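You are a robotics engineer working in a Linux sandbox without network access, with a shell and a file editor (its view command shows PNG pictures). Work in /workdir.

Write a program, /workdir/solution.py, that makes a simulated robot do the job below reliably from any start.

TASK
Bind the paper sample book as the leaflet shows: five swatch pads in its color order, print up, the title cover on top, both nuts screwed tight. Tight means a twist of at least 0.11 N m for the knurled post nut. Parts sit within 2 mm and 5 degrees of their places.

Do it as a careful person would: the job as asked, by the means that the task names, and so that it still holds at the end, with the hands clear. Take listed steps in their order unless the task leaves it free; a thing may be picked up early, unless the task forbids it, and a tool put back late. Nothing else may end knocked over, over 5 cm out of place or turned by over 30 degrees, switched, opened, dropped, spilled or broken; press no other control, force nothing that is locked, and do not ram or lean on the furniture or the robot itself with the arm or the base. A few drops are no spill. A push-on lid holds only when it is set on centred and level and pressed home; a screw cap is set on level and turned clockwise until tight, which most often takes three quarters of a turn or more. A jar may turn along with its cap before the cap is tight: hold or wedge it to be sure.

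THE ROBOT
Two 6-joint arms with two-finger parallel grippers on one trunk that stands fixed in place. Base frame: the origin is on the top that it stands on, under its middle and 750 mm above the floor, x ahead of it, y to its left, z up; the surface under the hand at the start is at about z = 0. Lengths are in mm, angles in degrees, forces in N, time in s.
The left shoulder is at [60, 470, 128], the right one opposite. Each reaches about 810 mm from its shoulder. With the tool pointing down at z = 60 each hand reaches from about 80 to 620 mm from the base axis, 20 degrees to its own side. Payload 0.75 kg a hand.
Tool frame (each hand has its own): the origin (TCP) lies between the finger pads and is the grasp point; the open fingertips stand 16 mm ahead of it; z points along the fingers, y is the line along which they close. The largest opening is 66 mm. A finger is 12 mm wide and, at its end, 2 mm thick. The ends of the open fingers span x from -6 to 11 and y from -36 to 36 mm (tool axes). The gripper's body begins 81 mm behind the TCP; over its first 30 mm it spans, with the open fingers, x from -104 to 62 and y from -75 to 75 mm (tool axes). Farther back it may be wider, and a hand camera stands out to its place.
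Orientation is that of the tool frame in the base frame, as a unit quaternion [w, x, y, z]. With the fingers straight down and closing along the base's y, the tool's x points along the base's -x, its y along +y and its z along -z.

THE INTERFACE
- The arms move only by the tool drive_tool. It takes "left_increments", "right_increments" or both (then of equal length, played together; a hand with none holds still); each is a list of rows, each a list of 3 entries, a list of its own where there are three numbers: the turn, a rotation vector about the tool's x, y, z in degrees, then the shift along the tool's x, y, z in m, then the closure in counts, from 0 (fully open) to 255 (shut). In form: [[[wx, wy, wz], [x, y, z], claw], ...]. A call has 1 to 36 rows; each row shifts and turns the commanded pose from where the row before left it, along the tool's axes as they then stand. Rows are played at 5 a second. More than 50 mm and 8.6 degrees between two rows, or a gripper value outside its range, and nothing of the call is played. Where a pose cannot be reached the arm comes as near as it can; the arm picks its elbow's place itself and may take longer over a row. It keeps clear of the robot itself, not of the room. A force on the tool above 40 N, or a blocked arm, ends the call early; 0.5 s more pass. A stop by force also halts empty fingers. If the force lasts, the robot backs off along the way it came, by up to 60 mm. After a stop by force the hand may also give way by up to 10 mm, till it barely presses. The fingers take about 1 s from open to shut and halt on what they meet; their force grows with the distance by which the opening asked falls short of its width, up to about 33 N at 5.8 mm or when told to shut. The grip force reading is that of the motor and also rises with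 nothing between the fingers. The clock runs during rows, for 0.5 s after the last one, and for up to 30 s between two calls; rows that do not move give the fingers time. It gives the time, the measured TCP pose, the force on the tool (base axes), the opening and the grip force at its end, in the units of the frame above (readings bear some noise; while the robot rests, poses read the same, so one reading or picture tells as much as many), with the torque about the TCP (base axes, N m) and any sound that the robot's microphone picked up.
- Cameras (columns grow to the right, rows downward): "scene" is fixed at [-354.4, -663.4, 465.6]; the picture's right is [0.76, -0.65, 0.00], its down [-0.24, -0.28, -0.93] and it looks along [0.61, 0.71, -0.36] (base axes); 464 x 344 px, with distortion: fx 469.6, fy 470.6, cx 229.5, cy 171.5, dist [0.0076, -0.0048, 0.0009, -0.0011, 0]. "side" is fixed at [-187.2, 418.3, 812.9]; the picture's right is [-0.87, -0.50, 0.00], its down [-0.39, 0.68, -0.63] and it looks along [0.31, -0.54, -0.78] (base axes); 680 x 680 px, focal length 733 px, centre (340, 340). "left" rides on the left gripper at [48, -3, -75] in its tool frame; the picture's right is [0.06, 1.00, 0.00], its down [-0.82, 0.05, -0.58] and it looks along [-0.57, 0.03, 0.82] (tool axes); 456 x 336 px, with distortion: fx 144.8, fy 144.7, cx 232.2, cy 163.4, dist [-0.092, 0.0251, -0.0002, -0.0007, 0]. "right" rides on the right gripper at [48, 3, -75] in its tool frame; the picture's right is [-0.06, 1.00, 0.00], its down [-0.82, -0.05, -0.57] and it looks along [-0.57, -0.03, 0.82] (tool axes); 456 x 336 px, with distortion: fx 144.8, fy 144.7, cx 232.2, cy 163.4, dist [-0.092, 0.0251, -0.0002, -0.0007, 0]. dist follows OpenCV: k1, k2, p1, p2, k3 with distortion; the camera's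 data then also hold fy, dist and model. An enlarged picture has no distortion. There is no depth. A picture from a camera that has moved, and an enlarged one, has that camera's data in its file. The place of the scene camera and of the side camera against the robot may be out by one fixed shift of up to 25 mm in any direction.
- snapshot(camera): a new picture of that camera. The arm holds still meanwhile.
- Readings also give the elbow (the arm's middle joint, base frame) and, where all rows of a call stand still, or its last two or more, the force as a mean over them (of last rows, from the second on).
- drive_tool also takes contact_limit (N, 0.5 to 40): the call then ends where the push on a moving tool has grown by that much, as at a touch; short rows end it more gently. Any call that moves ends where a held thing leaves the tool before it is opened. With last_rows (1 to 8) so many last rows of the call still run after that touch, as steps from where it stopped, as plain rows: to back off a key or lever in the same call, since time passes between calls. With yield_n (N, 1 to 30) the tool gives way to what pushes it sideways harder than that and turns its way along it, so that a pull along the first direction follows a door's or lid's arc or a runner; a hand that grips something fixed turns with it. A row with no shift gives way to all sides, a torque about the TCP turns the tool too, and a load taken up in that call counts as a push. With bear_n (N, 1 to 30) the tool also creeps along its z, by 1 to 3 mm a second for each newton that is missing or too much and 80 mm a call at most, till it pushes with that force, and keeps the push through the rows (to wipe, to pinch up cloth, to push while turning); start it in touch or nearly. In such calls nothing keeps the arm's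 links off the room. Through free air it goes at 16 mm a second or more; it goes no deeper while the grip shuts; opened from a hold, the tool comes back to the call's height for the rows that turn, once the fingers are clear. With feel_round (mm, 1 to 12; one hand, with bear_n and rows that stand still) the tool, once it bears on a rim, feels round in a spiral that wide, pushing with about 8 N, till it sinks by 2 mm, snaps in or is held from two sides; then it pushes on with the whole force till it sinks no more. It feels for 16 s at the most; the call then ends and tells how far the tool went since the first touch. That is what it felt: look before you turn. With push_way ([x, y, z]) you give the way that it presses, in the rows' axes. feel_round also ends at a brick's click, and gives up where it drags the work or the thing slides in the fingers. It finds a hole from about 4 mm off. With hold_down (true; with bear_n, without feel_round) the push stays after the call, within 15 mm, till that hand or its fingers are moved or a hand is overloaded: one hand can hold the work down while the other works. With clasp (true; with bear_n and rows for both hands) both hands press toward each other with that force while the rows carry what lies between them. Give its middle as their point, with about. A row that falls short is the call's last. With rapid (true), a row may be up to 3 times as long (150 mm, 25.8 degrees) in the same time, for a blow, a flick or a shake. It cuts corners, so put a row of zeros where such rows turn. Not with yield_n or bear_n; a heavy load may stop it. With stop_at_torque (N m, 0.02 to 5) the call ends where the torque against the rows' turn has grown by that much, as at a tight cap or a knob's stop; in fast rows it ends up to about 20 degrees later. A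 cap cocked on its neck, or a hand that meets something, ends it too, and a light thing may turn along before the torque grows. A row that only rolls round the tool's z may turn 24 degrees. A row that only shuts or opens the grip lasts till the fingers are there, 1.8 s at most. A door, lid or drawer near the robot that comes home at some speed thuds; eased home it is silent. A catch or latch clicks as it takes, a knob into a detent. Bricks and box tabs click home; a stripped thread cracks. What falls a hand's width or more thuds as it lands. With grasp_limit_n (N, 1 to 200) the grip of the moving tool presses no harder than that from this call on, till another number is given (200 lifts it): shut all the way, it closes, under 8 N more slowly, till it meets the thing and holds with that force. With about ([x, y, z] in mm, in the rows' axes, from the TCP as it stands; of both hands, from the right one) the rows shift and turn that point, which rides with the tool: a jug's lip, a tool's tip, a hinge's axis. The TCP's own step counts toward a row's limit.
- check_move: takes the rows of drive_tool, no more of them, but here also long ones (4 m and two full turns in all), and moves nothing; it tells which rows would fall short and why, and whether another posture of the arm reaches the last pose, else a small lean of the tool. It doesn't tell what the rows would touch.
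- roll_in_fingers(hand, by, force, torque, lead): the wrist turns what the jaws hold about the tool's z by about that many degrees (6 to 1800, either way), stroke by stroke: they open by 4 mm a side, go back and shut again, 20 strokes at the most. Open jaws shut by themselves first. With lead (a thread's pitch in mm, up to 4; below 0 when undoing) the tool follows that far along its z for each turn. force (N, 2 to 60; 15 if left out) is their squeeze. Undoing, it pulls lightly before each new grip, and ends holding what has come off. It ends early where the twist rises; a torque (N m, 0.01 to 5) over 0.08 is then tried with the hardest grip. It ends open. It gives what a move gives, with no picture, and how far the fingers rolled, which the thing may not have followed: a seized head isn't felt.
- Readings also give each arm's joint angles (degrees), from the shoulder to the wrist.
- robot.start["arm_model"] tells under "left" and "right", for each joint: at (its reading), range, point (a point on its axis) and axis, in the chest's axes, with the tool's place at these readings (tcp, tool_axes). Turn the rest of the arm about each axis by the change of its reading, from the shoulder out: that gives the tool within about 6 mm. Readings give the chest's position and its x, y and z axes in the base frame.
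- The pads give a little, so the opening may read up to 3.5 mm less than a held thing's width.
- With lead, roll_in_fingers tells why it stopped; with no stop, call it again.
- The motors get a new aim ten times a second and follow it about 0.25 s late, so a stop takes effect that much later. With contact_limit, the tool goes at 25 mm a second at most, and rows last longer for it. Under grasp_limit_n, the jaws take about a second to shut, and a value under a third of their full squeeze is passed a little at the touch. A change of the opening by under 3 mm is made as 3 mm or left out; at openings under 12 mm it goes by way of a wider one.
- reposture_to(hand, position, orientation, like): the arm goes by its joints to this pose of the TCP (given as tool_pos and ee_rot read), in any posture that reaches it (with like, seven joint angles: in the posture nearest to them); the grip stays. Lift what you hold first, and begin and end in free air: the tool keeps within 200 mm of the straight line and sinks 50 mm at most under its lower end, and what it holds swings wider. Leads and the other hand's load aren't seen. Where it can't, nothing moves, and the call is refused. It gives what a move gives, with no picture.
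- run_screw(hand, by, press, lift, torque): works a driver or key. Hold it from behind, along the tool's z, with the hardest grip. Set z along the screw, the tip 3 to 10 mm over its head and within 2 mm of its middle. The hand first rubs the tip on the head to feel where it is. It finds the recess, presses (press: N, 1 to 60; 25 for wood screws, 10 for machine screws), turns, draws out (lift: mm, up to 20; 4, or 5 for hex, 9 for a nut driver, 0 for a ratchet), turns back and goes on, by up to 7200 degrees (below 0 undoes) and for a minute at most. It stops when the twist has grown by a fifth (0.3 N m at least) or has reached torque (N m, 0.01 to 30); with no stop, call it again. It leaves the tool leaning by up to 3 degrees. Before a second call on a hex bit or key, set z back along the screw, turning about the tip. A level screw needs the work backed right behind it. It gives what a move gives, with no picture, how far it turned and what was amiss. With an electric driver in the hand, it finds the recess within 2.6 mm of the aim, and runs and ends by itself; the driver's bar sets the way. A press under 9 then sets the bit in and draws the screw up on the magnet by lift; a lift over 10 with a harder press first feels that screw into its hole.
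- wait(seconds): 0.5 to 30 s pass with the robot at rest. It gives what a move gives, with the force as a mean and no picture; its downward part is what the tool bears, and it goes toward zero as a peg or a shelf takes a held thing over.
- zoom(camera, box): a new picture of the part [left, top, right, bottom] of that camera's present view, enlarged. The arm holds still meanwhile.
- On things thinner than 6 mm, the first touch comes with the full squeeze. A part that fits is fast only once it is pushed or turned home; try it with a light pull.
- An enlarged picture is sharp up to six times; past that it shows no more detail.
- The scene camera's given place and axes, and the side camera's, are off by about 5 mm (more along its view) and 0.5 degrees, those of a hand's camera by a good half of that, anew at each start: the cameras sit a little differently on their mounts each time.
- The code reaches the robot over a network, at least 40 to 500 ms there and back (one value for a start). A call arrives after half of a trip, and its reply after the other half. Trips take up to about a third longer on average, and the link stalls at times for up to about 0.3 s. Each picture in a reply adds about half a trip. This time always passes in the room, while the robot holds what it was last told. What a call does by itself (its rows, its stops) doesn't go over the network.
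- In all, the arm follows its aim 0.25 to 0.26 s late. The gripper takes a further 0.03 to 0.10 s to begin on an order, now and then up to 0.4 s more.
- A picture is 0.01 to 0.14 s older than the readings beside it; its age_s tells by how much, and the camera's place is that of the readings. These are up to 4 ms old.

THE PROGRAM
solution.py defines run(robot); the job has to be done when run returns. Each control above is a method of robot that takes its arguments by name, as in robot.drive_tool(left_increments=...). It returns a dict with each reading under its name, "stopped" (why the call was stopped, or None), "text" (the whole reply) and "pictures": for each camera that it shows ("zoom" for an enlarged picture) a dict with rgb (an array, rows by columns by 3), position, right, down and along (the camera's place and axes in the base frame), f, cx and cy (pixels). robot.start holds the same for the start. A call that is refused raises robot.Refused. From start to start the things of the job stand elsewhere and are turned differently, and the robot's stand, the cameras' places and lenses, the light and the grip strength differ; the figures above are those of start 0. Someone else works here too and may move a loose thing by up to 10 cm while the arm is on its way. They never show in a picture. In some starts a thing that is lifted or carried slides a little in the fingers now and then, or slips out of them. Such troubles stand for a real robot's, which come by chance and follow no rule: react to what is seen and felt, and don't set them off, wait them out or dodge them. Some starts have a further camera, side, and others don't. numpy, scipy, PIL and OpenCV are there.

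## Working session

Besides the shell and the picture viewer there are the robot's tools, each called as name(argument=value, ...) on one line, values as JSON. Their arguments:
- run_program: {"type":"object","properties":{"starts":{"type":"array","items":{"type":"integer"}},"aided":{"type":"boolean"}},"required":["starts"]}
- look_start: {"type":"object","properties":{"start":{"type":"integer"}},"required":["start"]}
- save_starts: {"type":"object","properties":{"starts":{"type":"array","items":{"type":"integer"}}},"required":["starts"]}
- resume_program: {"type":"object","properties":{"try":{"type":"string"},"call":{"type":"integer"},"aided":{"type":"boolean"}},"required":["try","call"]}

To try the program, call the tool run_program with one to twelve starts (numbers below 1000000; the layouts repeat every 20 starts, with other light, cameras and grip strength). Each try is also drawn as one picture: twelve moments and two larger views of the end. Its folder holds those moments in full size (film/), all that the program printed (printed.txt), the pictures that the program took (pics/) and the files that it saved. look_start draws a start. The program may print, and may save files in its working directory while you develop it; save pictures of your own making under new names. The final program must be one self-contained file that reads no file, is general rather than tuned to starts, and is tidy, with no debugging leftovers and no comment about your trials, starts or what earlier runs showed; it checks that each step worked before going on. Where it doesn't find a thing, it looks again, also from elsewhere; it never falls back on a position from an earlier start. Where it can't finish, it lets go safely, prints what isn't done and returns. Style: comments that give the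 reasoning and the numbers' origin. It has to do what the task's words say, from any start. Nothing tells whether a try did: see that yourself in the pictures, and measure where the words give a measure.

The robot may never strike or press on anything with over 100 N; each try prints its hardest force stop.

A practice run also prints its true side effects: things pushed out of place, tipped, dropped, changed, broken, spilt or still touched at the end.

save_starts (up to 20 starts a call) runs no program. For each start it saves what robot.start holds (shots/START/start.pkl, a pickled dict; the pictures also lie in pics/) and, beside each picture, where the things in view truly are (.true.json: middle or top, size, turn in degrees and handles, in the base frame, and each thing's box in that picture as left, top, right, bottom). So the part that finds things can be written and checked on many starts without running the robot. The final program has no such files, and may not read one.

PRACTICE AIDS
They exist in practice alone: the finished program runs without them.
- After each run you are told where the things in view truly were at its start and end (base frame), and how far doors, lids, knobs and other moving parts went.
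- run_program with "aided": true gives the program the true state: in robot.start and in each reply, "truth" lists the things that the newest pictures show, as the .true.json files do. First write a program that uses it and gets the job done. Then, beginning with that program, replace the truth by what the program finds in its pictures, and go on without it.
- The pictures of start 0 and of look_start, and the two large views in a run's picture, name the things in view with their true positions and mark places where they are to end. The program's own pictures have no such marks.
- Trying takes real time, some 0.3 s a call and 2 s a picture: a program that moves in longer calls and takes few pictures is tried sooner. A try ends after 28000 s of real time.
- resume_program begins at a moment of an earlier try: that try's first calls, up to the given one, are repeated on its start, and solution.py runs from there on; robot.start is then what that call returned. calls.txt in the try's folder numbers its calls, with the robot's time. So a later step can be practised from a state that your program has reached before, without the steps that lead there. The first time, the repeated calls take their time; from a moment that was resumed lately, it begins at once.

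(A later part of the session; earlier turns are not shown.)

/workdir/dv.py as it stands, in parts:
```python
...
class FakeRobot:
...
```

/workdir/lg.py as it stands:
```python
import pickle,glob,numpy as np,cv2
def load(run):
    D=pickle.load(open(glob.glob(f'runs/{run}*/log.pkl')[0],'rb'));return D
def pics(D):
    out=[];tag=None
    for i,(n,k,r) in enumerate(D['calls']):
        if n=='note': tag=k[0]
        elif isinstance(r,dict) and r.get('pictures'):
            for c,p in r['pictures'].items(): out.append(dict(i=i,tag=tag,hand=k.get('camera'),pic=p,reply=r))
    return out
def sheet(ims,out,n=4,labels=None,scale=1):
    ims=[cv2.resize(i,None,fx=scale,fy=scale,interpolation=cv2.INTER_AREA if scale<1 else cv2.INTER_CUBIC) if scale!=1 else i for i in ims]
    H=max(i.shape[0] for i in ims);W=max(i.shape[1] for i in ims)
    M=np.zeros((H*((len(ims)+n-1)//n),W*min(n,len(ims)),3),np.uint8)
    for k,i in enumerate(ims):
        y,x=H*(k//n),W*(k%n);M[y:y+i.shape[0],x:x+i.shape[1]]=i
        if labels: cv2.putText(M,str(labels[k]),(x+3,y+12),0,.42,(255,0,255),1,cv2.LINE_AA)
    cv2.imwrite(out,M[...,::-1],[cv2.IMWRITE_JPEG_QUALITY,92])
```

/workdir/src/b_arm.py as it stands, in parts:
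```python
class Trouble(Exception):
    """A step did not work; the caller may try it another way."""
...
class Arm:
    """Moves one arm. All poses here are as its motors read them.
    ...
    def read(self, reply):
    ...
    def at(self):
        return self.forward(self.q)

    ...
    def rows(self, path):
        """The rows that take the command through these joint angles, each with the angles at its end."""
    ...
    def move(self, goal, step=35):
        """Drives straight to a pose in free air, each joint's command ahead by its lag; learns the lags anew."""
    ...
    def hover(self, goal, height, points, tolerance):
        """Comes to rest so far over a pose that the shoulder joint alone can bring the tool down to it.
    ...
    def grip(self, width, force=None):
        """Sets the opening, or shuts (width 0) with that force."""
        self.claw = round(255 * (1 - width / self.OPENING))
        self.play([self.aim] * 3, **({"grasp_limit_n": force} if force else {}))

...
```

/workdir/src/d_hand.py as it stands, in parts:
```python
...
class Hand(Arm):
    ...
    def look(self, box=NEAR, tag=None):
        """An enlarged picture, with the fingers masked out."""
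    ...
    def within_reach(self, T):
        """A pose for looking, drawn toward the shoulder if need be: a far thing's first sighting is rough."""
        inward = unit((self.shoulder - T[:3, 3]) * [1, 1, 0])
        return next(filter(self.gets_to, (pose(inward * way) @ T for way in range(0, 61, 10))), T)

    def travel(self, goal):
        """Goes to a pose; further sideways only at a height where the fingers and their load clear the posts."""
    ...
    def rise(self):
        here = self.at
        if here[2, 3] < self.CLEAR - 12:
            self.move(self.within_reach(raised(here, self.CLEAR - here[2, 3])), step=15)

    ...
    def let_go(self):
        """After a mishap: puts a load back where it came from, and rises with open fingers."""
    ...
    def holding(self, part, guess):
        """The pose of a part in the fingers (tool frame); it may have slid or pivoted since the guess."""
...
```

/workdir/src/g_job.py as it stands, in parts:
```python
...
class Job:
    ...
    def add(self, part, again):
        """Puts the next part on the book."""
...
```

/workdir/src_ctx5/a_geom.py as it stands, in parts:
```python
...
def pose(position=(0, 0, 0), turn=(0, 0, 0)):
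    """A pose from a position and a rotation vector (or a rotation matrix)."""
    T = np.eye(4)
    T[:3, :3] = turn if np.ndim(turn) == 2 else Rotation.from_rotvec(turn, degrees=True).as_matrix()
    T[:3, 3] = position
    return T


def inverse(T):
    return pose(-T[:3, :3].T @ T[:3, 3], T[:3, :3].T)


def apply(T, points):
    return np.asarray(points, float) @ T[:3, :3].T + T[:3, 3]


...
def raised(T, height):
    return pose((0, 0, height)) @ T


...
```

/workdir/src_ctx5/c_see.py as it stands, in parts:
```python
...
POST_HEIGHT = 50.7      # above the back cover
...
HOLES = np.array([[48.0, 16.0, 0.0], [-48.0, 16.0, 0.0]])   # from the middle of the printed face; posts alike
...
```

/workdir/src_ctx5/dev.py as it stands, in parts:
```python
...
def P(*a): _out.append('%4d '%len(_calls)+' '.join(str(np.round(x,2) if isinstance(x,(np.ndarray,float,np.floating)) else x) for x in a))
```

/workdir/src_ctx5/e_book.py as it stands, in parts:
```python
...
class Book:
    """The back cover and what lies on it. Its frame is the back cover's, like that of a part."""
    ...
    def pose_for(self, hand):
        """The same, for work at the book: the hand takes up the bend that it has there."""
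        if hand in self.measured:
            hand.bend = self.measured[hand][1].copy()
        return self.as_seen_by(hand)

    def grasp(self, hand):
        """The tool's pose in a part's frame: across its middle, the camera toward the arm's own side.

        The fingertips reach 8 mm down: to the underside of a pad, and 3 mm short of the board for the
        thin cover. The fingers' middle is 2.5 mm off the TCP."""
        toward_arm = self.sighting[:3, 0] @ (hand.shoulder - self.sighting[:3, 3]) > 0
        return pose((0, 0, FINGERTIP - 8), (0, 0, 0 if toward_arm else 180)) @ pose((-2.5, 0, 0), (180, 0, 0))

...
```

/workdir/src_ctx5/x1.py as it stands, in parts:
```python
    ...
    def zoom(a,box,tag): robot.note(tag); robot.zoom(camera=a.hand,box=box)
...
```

```bash
cd /workdir && cat > u4.py <<'E'
from dv import *
import glob
for run in sorted(glob.glob('runs/023_*'))[:6]:
    D=load(run[5:])
    for h in('right','left'):
        a=Arm(FakeRobot(D['start']),h);I=inverse(a.tool)
        p=apply(I,a.points[5]);ax=I[:3,:3]@a.axes[5]
        print(run[9:],h,p+ax*(12.5-p[2])/ax[2],ax,end=' | ')
    print()
E
python3 u4.py; ls -t t*.py | head -5; head -30 t23.py
```

```text
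start200 right [ 0.01  0.07 12.5 ] [0. 0. 1.] | start200 left [ 0.13 -0.09 12.5 ] [-0.  0. -1.] | 
start201 right [ 0.05 -0.   12.5 ] [0. 0. 1.] | start201 left [ 0.13  0.06 12.5 ] [-0.  0. -1.] | 
start203 right [ 0.07 -0.03 12.5 ] [0. 0. 1.] | start203 left [ 0.1  -0.01 12.5 ] [-0.  0. -1.] | 
start204 right [ 0.13  0.02 12.5 ] [ 0. -0.  1.] | start204 left [ 0.03  0.06 12.5 ] [-0.  0. -1.] | 
start206 right [ 0.14  0.   12.5 ] [ 0. -0.  1.] | start206 left [ 0.07  0.03 12.5 ] [-0. -0. -1.] | 
start208 right [ 0.08 -0.03 12.5 ] [ 0. -0.  1.] | start208 left [ 0.1   0.06 12.5 ] [-0. -0. -1.] | 
t26.py
t25.py
t24.py
t23.py
t22.py
from dv import *
import glob
first=True
for run in sorted(glob.glob('runs/023_*'))+['runs/021_start6','runs/021_start12']:
  D=load(run[5:]);A={h:Arm(FakeRobot(D['start']),h) for h in('left','right')};res={}
  for n,k,r in D['calls']:
    if n=='drive_tool' and isinstance(r,dict):
        h='left' if 'left_increments' in k else 'right';a=A[h];q0=a.q.copy();p0=a.at[:3,3];a.read(r);rows=k[h+'_increments']
        if len(rows)>=20 and abs(rows[5][0][2])>7 and np.linalg.norm(rows[5][1])<0.001 and not r['stopped']:
            if first: print(rows[5]);first=False
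            res.setdefault((h[0],round(a.distance if 0 else np.linalg.norm((p0-a.shoulder)[:2])/40)*40,'fw' if rows[5][0][2]>0 else 'bk'),[]).append(np.r_[a.at[:3,3]-p0])
  for key,v in sorted(res.items()):
    v=np.array(v)
    if len(v)>2: print(run[14:],key,len(v),np.round(v.mean(0),1),np.round(v.std(0),1),'maxup %.1f'%v[:,2].max())
```

```bash
cd /workdir && cat > u5.py <<'E'
from dv import *
import glob,re
for run in sorted(glob.glob('runs/023_*'))+['runs/021_start6','runs/021_start12']:
  D=load(run[5:]);A={h:Arm(FakeRobot(D['start']),h) for h in('left','right')};res={}
  for n,k,r in D['calls']:
    if n=='drive_tool' and isinstance(r,dict):
        h='left' if 'left_increments' in k else 'right';a=A[h];T0=a.at;a.read(r);rows=k[h+'_increments']
        if len(rows)>=20 and rows[5][0][2]>7 and np.linalg.norm(rows[5][1])<0.001 and not r['stopped'] and rows[5][2]==255:
            res.setdefault(h[0],[]).append(apply(inverse(T0),a.at[:3,3]))
  print(run[14:],*['%s n%d %s sd %s'%(h,len(v),np.round(np.median(v,0),1),np.round(np.std(v,0),1)) for h,v in res.items()])
E
python3 u5.py
```

```text
200 r n22 [-0.5  0.4 -0.1] sd [0.7 0.4 0.5]
201 l n4 [ 0.1 -0.2 -2.4] sd [0.4 1.2 1.8]
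203 r n22 [-1.3  0.3 -0.2] sd [0.9 0.4 1.2]
204 r n22 [-0.3  0.  -0. ] sd [0.6 0.5 0.7]
206 r n22 [-0.1  0.2 -0. ] sd [0.6 0.4 0.3]
208 r n11 [-0.4  0.1  0.2] sd [0.5 0.5 1.3]
209 l n11 [-1.7  0.6 -0.6] sd [0.7 0.4 0.3] r n11 [-0.6  0.  -0. ] sd [0.6 0.3 0.1]
213
214 l n11 [-0.3 -0.5 -0.4] sd [1.  0.3 0.4] r n11 [ 0.1 -0.1 -0.2] sd [0.7 0.4 0.9]
215
216 r n6 [2.1 0.1 0.1] sd [1.1 0.2 0.1]
218 r n22 [-0.7  0.2  0.1] sd [0.5 0.4 0.4]
6 r n22 [-1.2  0.2  0. ] sd [0.7 0.6 0.4]
12 l n11 [-0.6 -0.   0. ] sd [0.7 0.5 0.7] r n11 [-0.9  0.1 -0. ] sd [0.7 0.5 0.3]
```

```bash
cd /workdir && cat > src/x10.py <<'E'

_rng=None
_thread=Book.thread
_dropped=set()
class Enough(Exception): pass
def truth_of(hand,part):
    r=hand.robot.zoom(camera='scene',box=[130,60,330,210]) if 0 else hand.reply
    for t in r.get('truth',[]):
        if part.colour in t['name'] or (part.colour=='navy' and 'title' in t['name']): return {k:(np.round(v,1).tolist() if k!='name' else v) for k,v in t.items() if k in('name','centre','yaw','tilt')}
def thread(self,hand,part,held):
    if len(self.parts)>=_first and part.name not in _dropped:
        _dropped.add(part.name)
        hand.rise();T=self.pose_for(hand);on=pose((0,0,POST_HEIGHT+part.thickness));kind=_rng.choice(['high','high','low','low','way'])
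        goal=raised(T@on@inverse(held),25)
        if kind=='way':
            f=_rng.uniform(.1,.5);g=raised(goal,hand.CLEAR-goal[2,3]);g[:2,3]+=f*(hand.at-g)[:2,3];hand.move(g)
        else: hand.travel(goal)
        if kind=='low':
            held=hand.holding(part,held);hand.hover(T@on@inverse(held)@pose((*_rng.normal(0,1.5,2),0)),4+_rng.uniform(0,8),apply(held,HOLES),1.5)
        hand.grip(56);hand.taken_at=None;hand.let_go()
        hand.travel(hand.within_reach(T@pose((0,0,POST_HEIGHT+17+70))@self.grasp(hand)));hand.look(tag='fallen')
        r=hand.robot.calls[-1][2]
        P('DROP',kind,len(self.parts),[{k:(np.round(v,1).tolist() if k!='name' else v) for k,v in t.items() if k in('name','centre','yaw','tilt')} for t in r.get('truth',[]) if part.colour in t['name'] or 'back' in t['name'] or (part.colour=='navy' and 'title' in t['name'])])
        for dy in(-50,50):
            hand.travel(hand.within_reach(T@pose((0,dy,POST_HEIGHT+17+60))@self.grasp(hand)));hand.look(tag='fallen')
        raise Trouble('dropped')
    return _thread(self,hand,part,held)
Book.thread=thread
def _nn(self): raise Enough()
Job.find_nuts=_nn
Job.ATTEMPTS=2
_r0=run
def run(robot):
    global _rng,_first
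    _rng=np.random.default_rng(int(abs(sum(robot.start['left_tool_pos'])*10+robot.start['right_tool_pos'][0]*100)));_first=_rng.integers(0,5)
    try: _r0(robot)
    except Enough: pass
E
./mk.sh src/e_book.py src/f_nut.py src/g_job.py src/x10.py
```

```text
(no output)
```

run_program(starts=[215,213,300,301,302,304,305,307,310,311], aided=true)

```text
start 215: the program ran to its end; ended at 241 s after 155 calls; force stops 0; side effects: none; picture: runs/025_start215/film.png
truly, at the start (base frame, mm): purple swatch pad middle [322.0, 190.0, 24.0], turned -87.0 degrees; green swatch pad middle [152.0, 181.0, 24.0], turned -87.0 degrees; yellow swatch pad middle [178.0, -269.0, 24.0], turned -87.0 degrees; orange swatch pad middle [348.0, -259.0, 24.0], turned 93.0 degrees; red swatch pad middle [237.0, 186.0, 24.0], turned 93.0 degrees; title cover middle [335.0, -34.0, 21.0], turned -87.0 degrees; knurled post nut middle [108.0, -162.0, 7.0], turned 45.0 degrees; knurled post nut middle [89.0, -40.0, 7.0], turned -19.0 degrees; white swatch pad middle [263.0, -264.0, 24.0], turned -87.0 degrees; sample book board middle [250.0, -39.0, 10.0], turned -87.0 degrees; back cover middle [225.0, -40.0, 38.0], turned -87.0 degrees; leaflet middle [553.0, -56.0, 133.0], turned -96.0 degrees
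truly, at the end (base frame, mm): purple swatch pad middle [224.0, -40.0, 19.0], turned -87.0 degrees; green swatch pad middle [226.0, -41.0, 47.0], turned -87.0 degrees; yellow swatch pad middle [178.0, -269.0, 24.0], turned -87.0 degrees; orange swatch pad middle [348.0, -259.0, 24.0], turned 93.0 degrees; red swatch pad middle [237.0, 186.0, 24.0], turned 93.0 degrees; title cover middle [335.0, -34.0, 21.0], turned -87.0 degrees; knurled post nut middle [108.0, -162.0, 7.0], turned 45.0 degrees; knurled post nut middle [89.0, -40.0, 7.0], turned -19.0 degrees; white swatch pad middle [263.0, -264.0, 24.0], turned -87.0 degrees; back cover middle [225.0, -40.0, 38.0], turned -87.0 degrees; sample book board middle [250.0, -39.0, 10.0], turned -87.0 degrees; leaflet middle [553.0, -56.0, 133.0], turned -96.0 degrees; tied bouquet middle [513.0, 622.0, 221.0], turned -90.0 degrees
The leaflet's order, from the bottom up: purple, green, yellow, orange, red
A mishap on the way to the book: dropped
A mishap on the way to the book: dropped
A step has to be done again: the green pad is not on the posts
A step has to be done again: the green pad is nowhere to be seen
Giving up: no success in 2 attempts
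Not done: the green pad, the yellow pad, the orange pad, the red pad, the title cover, one nut, the other nut

start 213: the program ran to its end; ended at 397 s after 249 calls; force stops 0; side effects: none; picture: runs/025_start213/film.png
truly, at the start (base frame, mm): purple swatch pad middle [372.0, 190.0, 24.0], turned -87.0 degrees; green swatch pad middle [202.0, 181.0, 24.0], turned -87.0 degrees; yellow swatch pad middle [228.0, -269.0, 24.0], turned -87.0 degrees; orange swatch pad middle [398.0, -259.0, 24.0], turned 93.0 degrees; red swatch pad middle [287.0, 186.0, 24.0], turned 93.0 degrees; title cover middle [385.0, -34.0, 21.0], turned -87.0 degrees; knurled post nut middle [178.0, -42.0, 19.0], turned -49.0 degrees; knurled post nut middle [110.0, -163.0, 7.0], turned 77.0 degrees; back cover middle [275.0, -40.0, 38.0], turned -87.0 degrees; sample book board middle [300.0, -39.0, 10.0], turned -87.0 degrees; white swatch pad middle [313.0, -264.0, 24.0], turned -87.0 degrees; leaflet middle [577.0, -6.0, 133.0], turned -89.0 degrees
truly, at the end (base frame, mm): purple swatch pad middle [300.0, -43.0, 23.0], turned -88.0 degrees; green swatch pad middle [283.0, -44.0, 31.0], turned -87.0 degrees; yellow swatch pad middle [228.0, -269.0, 24.0], turned -87.0 degrees; orange swatch pad middle [398.0, -259.0, 24.0], turned 93.0 degrees; red swatch pad middle [287.0, 185.0, 24.0], turned 93.0 degrees; title cover middle [385.0, -34.0, 21.0], turned -87.0 degrees; knurled post nut middle [178.0, -42.0, 19.0], turned -49.0 degrees; knurled post nut middle [110.0, -163.0, 7.0], turned 77.0 degrees; white swatch pad middle [313.0, -264.0, 24.0], turned -87.0 degrees; back cover middle [300.0, -42.0, 42.0], turned -88.0 degrees; sample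 book board middle [300.0, -39.0, 10.0], turned -87.0 degrees; leaflet middle [577.0, -6.0, 133.0], turned -89.0 degrees; tied bouquet middle [563.0, 622.0, 221.0], turned -90.0 degrees
The leaflet's order, from the bottom up: purple, green, yellow, orange, red
A mishap on the way to the book: the left arm was stopped: stopped in row 6 (left hand): the held thing left the tool; the commanded pose is now the measured one
A step has to be done again: the purple pad is not on the posts
A mishap on the way to the book: the left arm was stopped: stopped in row 1 (left hand): the held thing left the tool; the commanded pose is now the measured one
A step has to be done again: the left arm was stopped: stopped in row 11 (left hand): the held thing left the tool; the commanded pose is now the measured one
A step has to be done again: the green pad is not on the posts
Giving up: no success in 2 attempts
Not done: the green pad, the yellow pad, the orange pad, the red pad, the title cover, one nut, the other nut

start 300: the program ran to its end; ended at 511 s after 307 calls; force stops 0; side effects: none; picture: runs/025_start300/film.png
truly, at the start (base frame, mm): purple swatch pad middle [322.0, 190.0, 24.0], turned -87.0 degrees; green swatch pad middle [152.0, 181.0, 24.0], turned -87.0 degrees; yellow swatch pad middle [178.0, -269.0, 24.0], turned -87.0 degrees; orange swatch pad middle [348.0, -259.0, 24.0], turned 93.0 degrees; red swatch pad middle [237.0, 186.0, 24.0], turned 93.0 degrees; title cover middle [335.0, -34.0, 21.0], turned -87.0 degrees; knurled post nut middle [69.0, -178.0, 7.0], turned 37.0 degrees; knurled post nut middle [112.0, -164.0, 7.0], turned -123.0 degrees; sample book board middle [250.0, -39.0, 10.0], turned -87.0 degrees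; back cover middle [225.0, -40.0, 38.0], turned -87.0 degrees; white swatch pad middle [263.0, -264.0, 24.0], turned -87.0 degrees; leaflet middle [530.0, -65.0, 133.0], turned -86.0 degrees
truly, at the end (base frame, mm): purple swatch pad middle [226.0, -41.0, 18.0], turned -87.0 degrees; green swatch pad middle [226.0, -41.0, 26.0], turned -86.0 degrees; yellow swatch pad middle [225.0, -41.0, 34.0], turned -87.0 degrees; orange swatch pad middle [226.0, -41.0, 42.0], turned -87.0 degrees; red swatch pad middle [228.0, -38.0, 62.0], turned -87.0 degrees; title cover middle [335.0, -34.0, 21.0], turned -87.0 degrees; knurled post nut middle [69.0, -178.0, 7.0], turned 37.0 degrees; knurled post nut middle [112.0, -164.0, 7.0], turned -123.0 degrees; white swatch pad middle [263.0, -264.0, 24.0], turned -87.0 degrees; back cover middle [226.0, -41.0, 38.0], turned -87.0 degrees; sample book board middle [250.0, -39.0, 10.0], turned -87.0 degrees; leaflet middle [530.0, -65.0, 133.0], turned -86.0 degrees; tied bouquet middle [513.0, 622.0, 221.0], turned -90.0 degrees
The leaflet's order, from the bottom up: purple, green, yellow, orange, red
A mishap on the way to the book: dropped
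A mishap on the way to the book: dropped
A step has to be done again: the fingers missed the red pad
A step has to be done again: the red pad is not where it was seen
Giving up: no success in 2 attempts
Not done: the red pad, the title cover, one nut, the other nut

start 301: the program ran to its end; ended at 261 s after 165 calls; force stops 0; side effects: none; picture: runs/025_start301/film.png
truly, at the start (base frame, mm): purple swatch pad middle [372.0, 240.0, 24.0], turned -87.0 degrees; green swatch pad middle [202.0, 231.0, 24.0], turned -87.0 degrees; yellow swatch pad middle [228.0, -219.0, 24.0], turned -87.0 degrees; orange swatch pad middle [398.0, -209.0, 24.0], turned 93.0 degrees; red swatch pad middle [287.0, 236.0, 24.0], turned 93.0 degrees; title cover middle [385.0, 16.0, 21.0], turned -87.0 degrees; knurled post nut middle [138.0, 66.0, 7.0], turned 7.0 degrees; knurled post nut middle [187.0, 7.0, 19.0], turned 41.0 degrees; back cover middle [275.0, 10.0, 38.0], turned -87.0 degrees; sample book board middle [300.0, 11.0, 10.0], turned -87.0 degrees; white swatch pad middle [313.0, -214.0, 24.0], turned -87.0 degrees; leaflet middle [606.0, 36.0, 133.0], turned -79.0 degrees; tied bouquet middle [563.0, 672.0, 221.0], turned -90.0 degrees
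truly, at the end (base frame, mm): purple swatch pad middle [274.0, 8.0, 19.0], turned 93.0 degrees; green swatch pad middle [281.0, 8.0, 48.0], turned -87.0 degrees; yellow swatch pad middle [228.0, -219.0, 24.0], turned -87.0 degrees; orange swatch pad middle [398.0, -209.0, 24.0], turned 93.0 degrees; red swatch pad middle [287.0, 236.0, 24.0], turned 93.0 degrees; title cover middle [385.0, 16.0, 21.0], turned -87.0 degrees; knurled post nut middle [138.0, 66.0, 7.0], turned 7.0 degrees; knurled post nut middle [187.0, 7.0, 19.0], turned 41.0 degrees; white swatch pad middle [313.0, -214.0, 24.0], turned -87.0 degrees; back cover middle [275.0, 9.0, 38.0], turned -87.0 degrees; sample book board middle [300.0, 11.0, 10.0], turned -87.0 degrees; leaflet middle [606.0, 36.0, 133.0], turned -79.0 degrees
The leaflet's order, from the bottom up: purple, green, yellow, orange, red
A mishap on the way to the book: dropped
A step has to be done again: the purple pad is not on the posts
A mishap on the way to the book: dropped
A step has to be done again: the fingers missed the green pad
A step has to be done again: the green pad is nowhere to be seen
Giving up: no success in 2 attempts
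Not done: the green pad, the yellow pad, the orange pad, the red pad, the title cover, one nut, the other nut

start 302: the program ran to its end; ended at 799 s after 465 calls; force stops 0; side effects: none; picture: runs/025_start302/film.png
truly, at the start (base frame, mm): purple swatch pad middle [372.0, 240.0, 24.0], turned -87.0 degrees; green swatch pad middle [202.0, 231.0, 24.0], turned -87.0 degrees; yellow swatch pad middle [228.0, -219.0, 24.0], turned -87.0 degrees; orange swatch pad middle [398.0, -209.0, 24.0], turned 93.0 degrees; red swatch pad middle [287.0, 236.0, 24.0], turned 93.0 degrees; title cover middle [385.0, 16.0, 21.0], turned -87.0 degrees; knurled post nut middle [146.0, -15.0, 7.0], turned -21.0 degrees; knurled post nut middle [134.0, -68.0, 7.0], turned 114.0 degrees; white swatch pad middle [313.0, -214.0, 24.0], turned -87.0 degrees; back cover middle [275.0, 10.0, 38.0], turned -87.0 degrees; sample book board middle [300.0, 11.0, 10.0], turned -87.0 degrees; leaflet middle [585.0, -26.0, 133.0], turned -83.0 degrees
truly, at the end (base frame, mm): purple swatch pad middle [276.0, 9.0, 18.0], turned -87.0 degrees; green swatch pad middle [276.0, 9.0, 26.0], turned -87.0 degrees; yellow swatch pad middle [276.0, 9.0, 34.0], turned -87.0 degrees; orange swatch pad middle [276.0, 9.0, 42.0], turned -87.0 degrees; red swatch pad middle [276.0, 9.0, 50.0], turned -86.0 degrees; title cover middle [276.0, 9.0, 56.0], turned -86.0 degrees; knurled post nut middle [146.0, -15.0, 7.0], turned -21.0 degrees; knurled post nut middle [134.0, -68.0, 7.0], turned 114.0 degrees; back cover middle [276.0, 9.0, 38.0], turned -87.0 degrees; sample book board middle [300.0, 11.0, 10.0], turned -87.0 degrees; white swatch pad middle [313.0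, -214.0, 24.0], turned -87.0 degrees; leaflet middle [585.0, -26.0, 133.0], turned -83.0 degrees
The leaflet's order, from the bottom up: purple, green, yellow, orange, red
A mishap on the way to the book: dropped
A mishap on the way to the book: dropped
A mishap on the way to the book: dropped
A step has to be done again: the orange pad is not on the posts
A mishap on the way to the book: dropped
A mishap on the way to the book: dropped
A step has to be done again: the title cover is not in the fingers

start 304: the program ran to its end; ended at 271 s after 141 calls; force stops 0; side effects: none; picture: runs/025_start304/film.png
truly, at the start (base frame, mm): purple swatch pad middle [372.0, 240.0, 24.0], turned -87.0 degrees; green swatch pad middle [202.0, 231.0, 24.0], turned -87.0 degrees; yellow swatch pad middle [228.0, -219.0, 24.0], turned -87.0 degrees; orange swatch pad middle [398.0, -209.0, 24.0], turned 93.0 degrees; red swatch pad middle [287.0, 236.0, 24.0], turned 93.0 degrees; title cover middle [385.0, 16.0, 21.0], turned -87.0 degrees; knurled post nut middle [159.0, -105.0, 7.0], turned -148.0 degrees; knurled post nut middle [186.0, -57.0, 19.0], turned -168.0 degrees; white swatch pad middle [313.0, -214.0, 24.0], turned -87.0 degrees; back cover middle [275.0, 10.0, 38.0], turned -87.0 degrees; sample book board middle [300.0, 11.0, 10.0], turned -87.0 degrees; leaflet middle [572.0, -8.0, 133.0], turned -88.0 degrees
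truly, at the end (base frame, mm): purple swatch pad middle [277.0, 9.0, 19.0], turned -87.0 degrees; green swatch pad middle [231.0, 10.0, 21.0], turned -87.0 degrees; yellow swatch pad middle [228.0, -219.0, 24.0], turned -87.0 degrees; orange swatch pad middle [398.0, -209.0, 24.0], turned 93.0 degrees; red swatch pad middle [287.0, 236.0, 24.0], turned 93.0 degrees; title cover middle [385.0, 16.0, 21.0], turned -87.0 degrees; knurled post nut middle [159.0, -105.0, 7.0], turned -148.0 degrees; knurled post nut middle [186.0, -57.0, 19.0], turned -168.0 degrees; white swatch pad middle [313.0, -214.0, 24.0], turned -87.0 degrees; back cover middle [276.0, 10.0, 38.0], turned -87.0 degrees; sample book board middle [300.0, 11.0, 10.0], turned -87.0 degrees; leaflet middle [572.0, -8.0, 133.0], turned -88.0 degrees
The leaflet's order, from the bottom up: purple, green, yellow, orange, red
A mishap on the way to the book: dropped
A step has to be done again: the green pad is not on the posts
A step has to be done again: the fingers missed the green pad
Giving up: no success in 2 attempts
Not done: the green pad, the yellow pad, the orange pad, the red pad, the title cover, one nut, the other nut

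start 305: the program ran to its end; ended at 593 s after 372 calls; force stops 0; side effects: none; picture: runs/025_start305/film.png
truly, at the start (base frame, mm): purple swatch pad middle [322.0, 190.0, 24.0], turned -87.0 degrees; green swatch pad middle [152.0, 181.0, 24.0], turned -87.0 degrees; yellow swatch pad middle [178.0, -269.0, 24.0], turned -87.0 degrees; orange swatch pad middle [348.0, -259.0, 24.0], turned 93.0 degrees; red swatch pad middle [237.0, 186.0, 24.0], turned 93.0 degrees; title cover middle [335.0, -34.0, 21.0], turned -87.0 degrees; knurled post nut middle [58.0, -139.0, 7.0], turned 139.0 degrees; knurled post nut middle [133.0, -164.0, 19.0], turned -37.0 degrees; leaflet middle [518.0, 11.0, 133.0], turned -90.0 degrees; white swatch pad middle [263.0, -264.0, 24.0], turned -87.0 degrees; sample book board middle [250.0, -39.0, 10.0], turned -87.0 degrees; back cover middle [225.0, -40.0, 38.0], turned -87.0 degrees
truly, at the end (base frame, mm): purple swatch pad middle [226.0, -40.0, 18.0], turned -87.0 degrees; green swatch pad middle [226.0, -40.0, 26.0], turned -87.0 degrees; yellow swatch pad middle [226.0, -39.0, 34.0], turned -87.0 degrees; orange swatch pad middle [226.0, -39.0, 42.0], turned -87.0 degrees; red swatch pad middle [229.0, -43.0, 62.0], turned -87.0 degrees; title cover middle [335.0, -34.0, 21.0], turned -87.0 degrees; knurled post nut middle [58.0, -139.0, 7.0], turned 139.0 degrees; knurled post nut middle [133.0, -164.0, 19.0], turned -37.0 degrees; white swatch pad middle [263.0, -264.0, 24.0], turned -87.0 degrees; back cover middle [226.0, -40.0, 38.0], turned -87.0 degrees; sample book board middle [250.0, -39.0, 10.0], turned -87.0 degrees; leaflet middle [518.0, 11.0, 133.0], turned -90.0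 degrees; tied bouquet middle [513.0, 622.0, 221.0], turned -90.0 degrees; glass jar middle [497.0, 615.0, 79.0], turned -90.0 degrees
The leaflet's order, from the bottom up: purple, green, yellow, orange, red
A mishap on the way to the book: dropped
A step has to be done again: the orange pad is not on the posts
A mishap on the way to the book: dropped
A step has to be done again: the fingers missed the red pad
A step has to be done again: the red pad is not where it was seen
Giving up: no success in 2 attempts
Not done: the red pad, the title cover, one nut, the other nut

start 307: the program ran to its end; ended at 374 s after 227 calls; force stops 0; side effects: none; picture: runs/025_start307/film.png
truly, at the start (base frame, mm): purple swatch pad middle [372.0, 190.0, 24.0], turned -87.0 degrees; green swatch pad middle [202.0, 181.0, 24.0], turned -87.0 degrees; yellow swatch pad middle [228.0, -269.0, 24.0], turned -87.0 degrees; orange swatch pad middle [398.0, -259.0, 24.0], turned 93.0 degrees; red swatch pad middle [287.0, 186.0, 24.0], turned 93.0 degrees; title cover middle [385.0, -34.0, 21.0], turned -87.0 degrees; knurled post nut middle [185.0, -80.0, 19.0], turned -72.0 degrees; knurled post nut middle [140.0, -57.0, 7.0], turned -12.0 degrees; white swatch pad middle [313.0, -264.0, 24.0], turned -87.0 degrees; back cover middle [275.0, -40.0, 38.0], turned -87.0 degrees; sample book board middle [300.0, -39.0, 10.0], turned -87.0 degrees; leaflet middle [585.0, -95.0, 133.0], turned -82.0 degrees
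truly, at the end (base frame, mm): purple swatch pad middle [276.0, -41.0, 19.0], turned -87.0 degrees; green swatch pad middle [276.0, -41.0, 27.0], turned -87.0 degrees; yellow swatch pad middle [269.0, -43.0, 50.0], turned -87.0 degrees; orange swatch pad middle [234.0, -49.0, 31.0], turned -87.0 degrees; red swatch pad middle [287.0, 186.0, 24.0], turned 93.0 degrees; title cover middle [385.0, -34.0, 21.0], turned -87.0 degrees; knurled post nut middle [185.0, -80.0, 19.0], turned -72.0 degrees; knurled post nut middle [140.0, -57.0, 7.0], turned -12.0 degrees; white swatch pad middle [313.0, -264.0, 24.0], turned -87.0 degrees; back cover middle [276.0, -41.0, 38.0], turned -87.0 degrees; sample book board middle [300.0, -39.0, 10.0], turned -87.0 degrees; leaflet middle [585.0, -95.0, 133.0], turned -82.0 degrees; tied bouquet middle [563.0, 622.0, 221.0], turned -90.0 degrees
The leaflet's order, from the bottom up: purple, green, yellow, orange, red
A mishap on the way to the book: dropped
A mishap on the way to the book: dropped
A step has to be done again: the orange pad is not on the posts
A step has to be done again: the orange pad is not where it was seen
Giving up: no success in 2 attempts
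Not done: the orange pad, the red pad, the title cover, one nut, the other nut

start 310: the program ran to its end; ended at 428 s after 253 calls; force stops 0; side effects: none; picture: runs/025_start310/film.png
truly, at the start (base frame, mm): purple swatch pad middle [322.0, 190.0, 24.0], turned -87.0 degrees; green swatch pad middle [152.0, 181.0, 24.0], turned -87.0 degrees; yellow swatch pad middle [178.0, -269.0, 24.0], turned -87.0 degrees; orange swatch pad middle [348.0, -259.0, 24.0], turned 93.0 degrees; red swatch pad middle [237.0, 186.0, 24.0], turned 93.0 degrees; title cover middle [335.0, -34.0, 21.0], turned -87.0 degrees; knurled post nut middle [156.0, -83.0, 19.0], turned 144.0 degrees; knurled post nut middle [140.0, -153.0, 19.0], turned -176.0 degrees; leaflet middle [529.0, -131.0, 133.0], turned -88.0 degrees; white swatch pad middle [263.0, -264.0, 24.0], turned -87.0 degrees; sample book board middle [250.0, -39.0, 10.0], turned -87.0 degrees; back cover middle [225.0, -40.0, 38.0], turned -87.0 degrees
truly, at the end (base frame, mm): purple swatch pad middle [226.0, -42.0, 19.0], turned -87.0 degrees; green swatch pad middle [226.0, -42.0, 27.0], turned -87.0 degrees; yellow swatch pad middle [228.0, -40.0, 53.0], turned -87.0 degrees; orange swatch pad middle [348.0, -259.0, 24.0], turned 93.0 degrees; red swatch pad middle [237.0, 186.0, 24.0], turned 93.0 degrees; title cover middle [335.0, -34.0, 21.0], turned -87.0 degrees; knurled post nut middle [156.0, -83.0, 19.0], turned 144.0 degrees; knurled post nut middle [140.0, -153.0, 19.0], turned -176.0 degrees; white swatch pad middle [263.0, -264.0, 24.0], turned -87.0 degrees; back cover middle [226.0, -41.0, 38.0], turned -87.0 degrees; sample book board middle [250.0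, -39.0, 10.0], turned -87.0 degrees; leaflet middle [529.0, -131.0, 133.0], turned -88.0 degrees; tied bouquet middle [513.0, 622.0, 221.0], turned -90.0 degrees; glass jar middle [497.0, 615.0, 79.0], turned -90.0 degrees
The leaflet's order, from the bottom up: purple, green, yellow, orange, red
A mishap on the way to the book: dropped
A step has to be done again: the yellow pad is not on the posts
A step has to be done again: the yellow pad is not where it was seen
Giving up: no success in 2 attempts
Not done: the yellow pad, the orange pad, the red pad, the title cover, one nut, the other nut

start 311: the program ran to its end; ended at 777 s after 490 calls; force stops 0; side effects: none; picture: runs/025_start311/film.png
truly, at the start (base frame, mm): purple swatch pad middle [322.0, 191.0, 24.0], turned -87.0 degrees; green swatch pad middle [152.0, 181.0, 24.0], turned -87.0 degrees; yellow swatch pad middle [178.0, -269.0, 24.0], turned -87.0 degrees; orange swatch pad middle [348.0, -259.0, 24.0], turned 93.0 degrees; red swatch pad middle [237.0, 186.0, 24.0], turned 93.0 degrees; title cover middle [335.0, -34.0, 21.0], turned -87.0 degrees; knurled post nut middle [139.0, -20.0, 19.0], turned -104.0 degrees; knurled post nut middle [85.0, -100.0, 7.0], turned -51.0 degrees; leaflet middle [520.0, -94.0, 133.0], turned -91.0 degrees; sample book board middle [250.0, -39.0, 10.0], turned -87.0 degrees; back cover middle [225.0, -40.0, 38.0], turned -87.0 degrees; white swatch pad middle [263.0, -264.0, 24.0], turned -87.0 degrees
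truly, at the end (base frame, mm): purple swatch pad middle [226.0, -41.0, 18.0], turned -87.0 degrees; green swatch pad middle [226.0, -42.0, 26.0], turned -87.0 degrees; yellow swatch pad middle [226.0, -41.0, 34.0], turned -87.0 degrees; orange swatch pad middle [226.0, -41.0, 42.0], turned -87.0 degrees; red swatch pad middle [226.0, -41.0, 50.0], turned -87.0 degrees; title cover middle [226.0, -42.0, 56.0], turned -87.0 degrees; knurled post nut middle [139.0, -20.0, 19.0], turned -104.0 degrees; knurled post nut middle [85.0, -100.0, 7.0], turned -51.0 degrees; back cover middle [226.0, -41.0, 38.0], turned -87.0 degrees; sample book board middle [250.0, -39.0, 10.0], turned -87.0 degrees; white swatch pad middle [263.0, -264.0, 24.0], turned -87.0 degrees; leaflet middle [520.0, -94.0, 133.0], turned -91.0 degrees; tied bouquet middle [513.0, 622.0, 221.0], turned -90.0 degrees; glass jar middle [497.0, 615.0, 79.0], turned -90.0 degrees
The leaflet's order, from the bottom up: purple, green, yellow, orange, red
A mishap on the way to the book: dropped
A step has to be done again: the red pad is not in the fingers
A mishap on the way to the book: dropped
```

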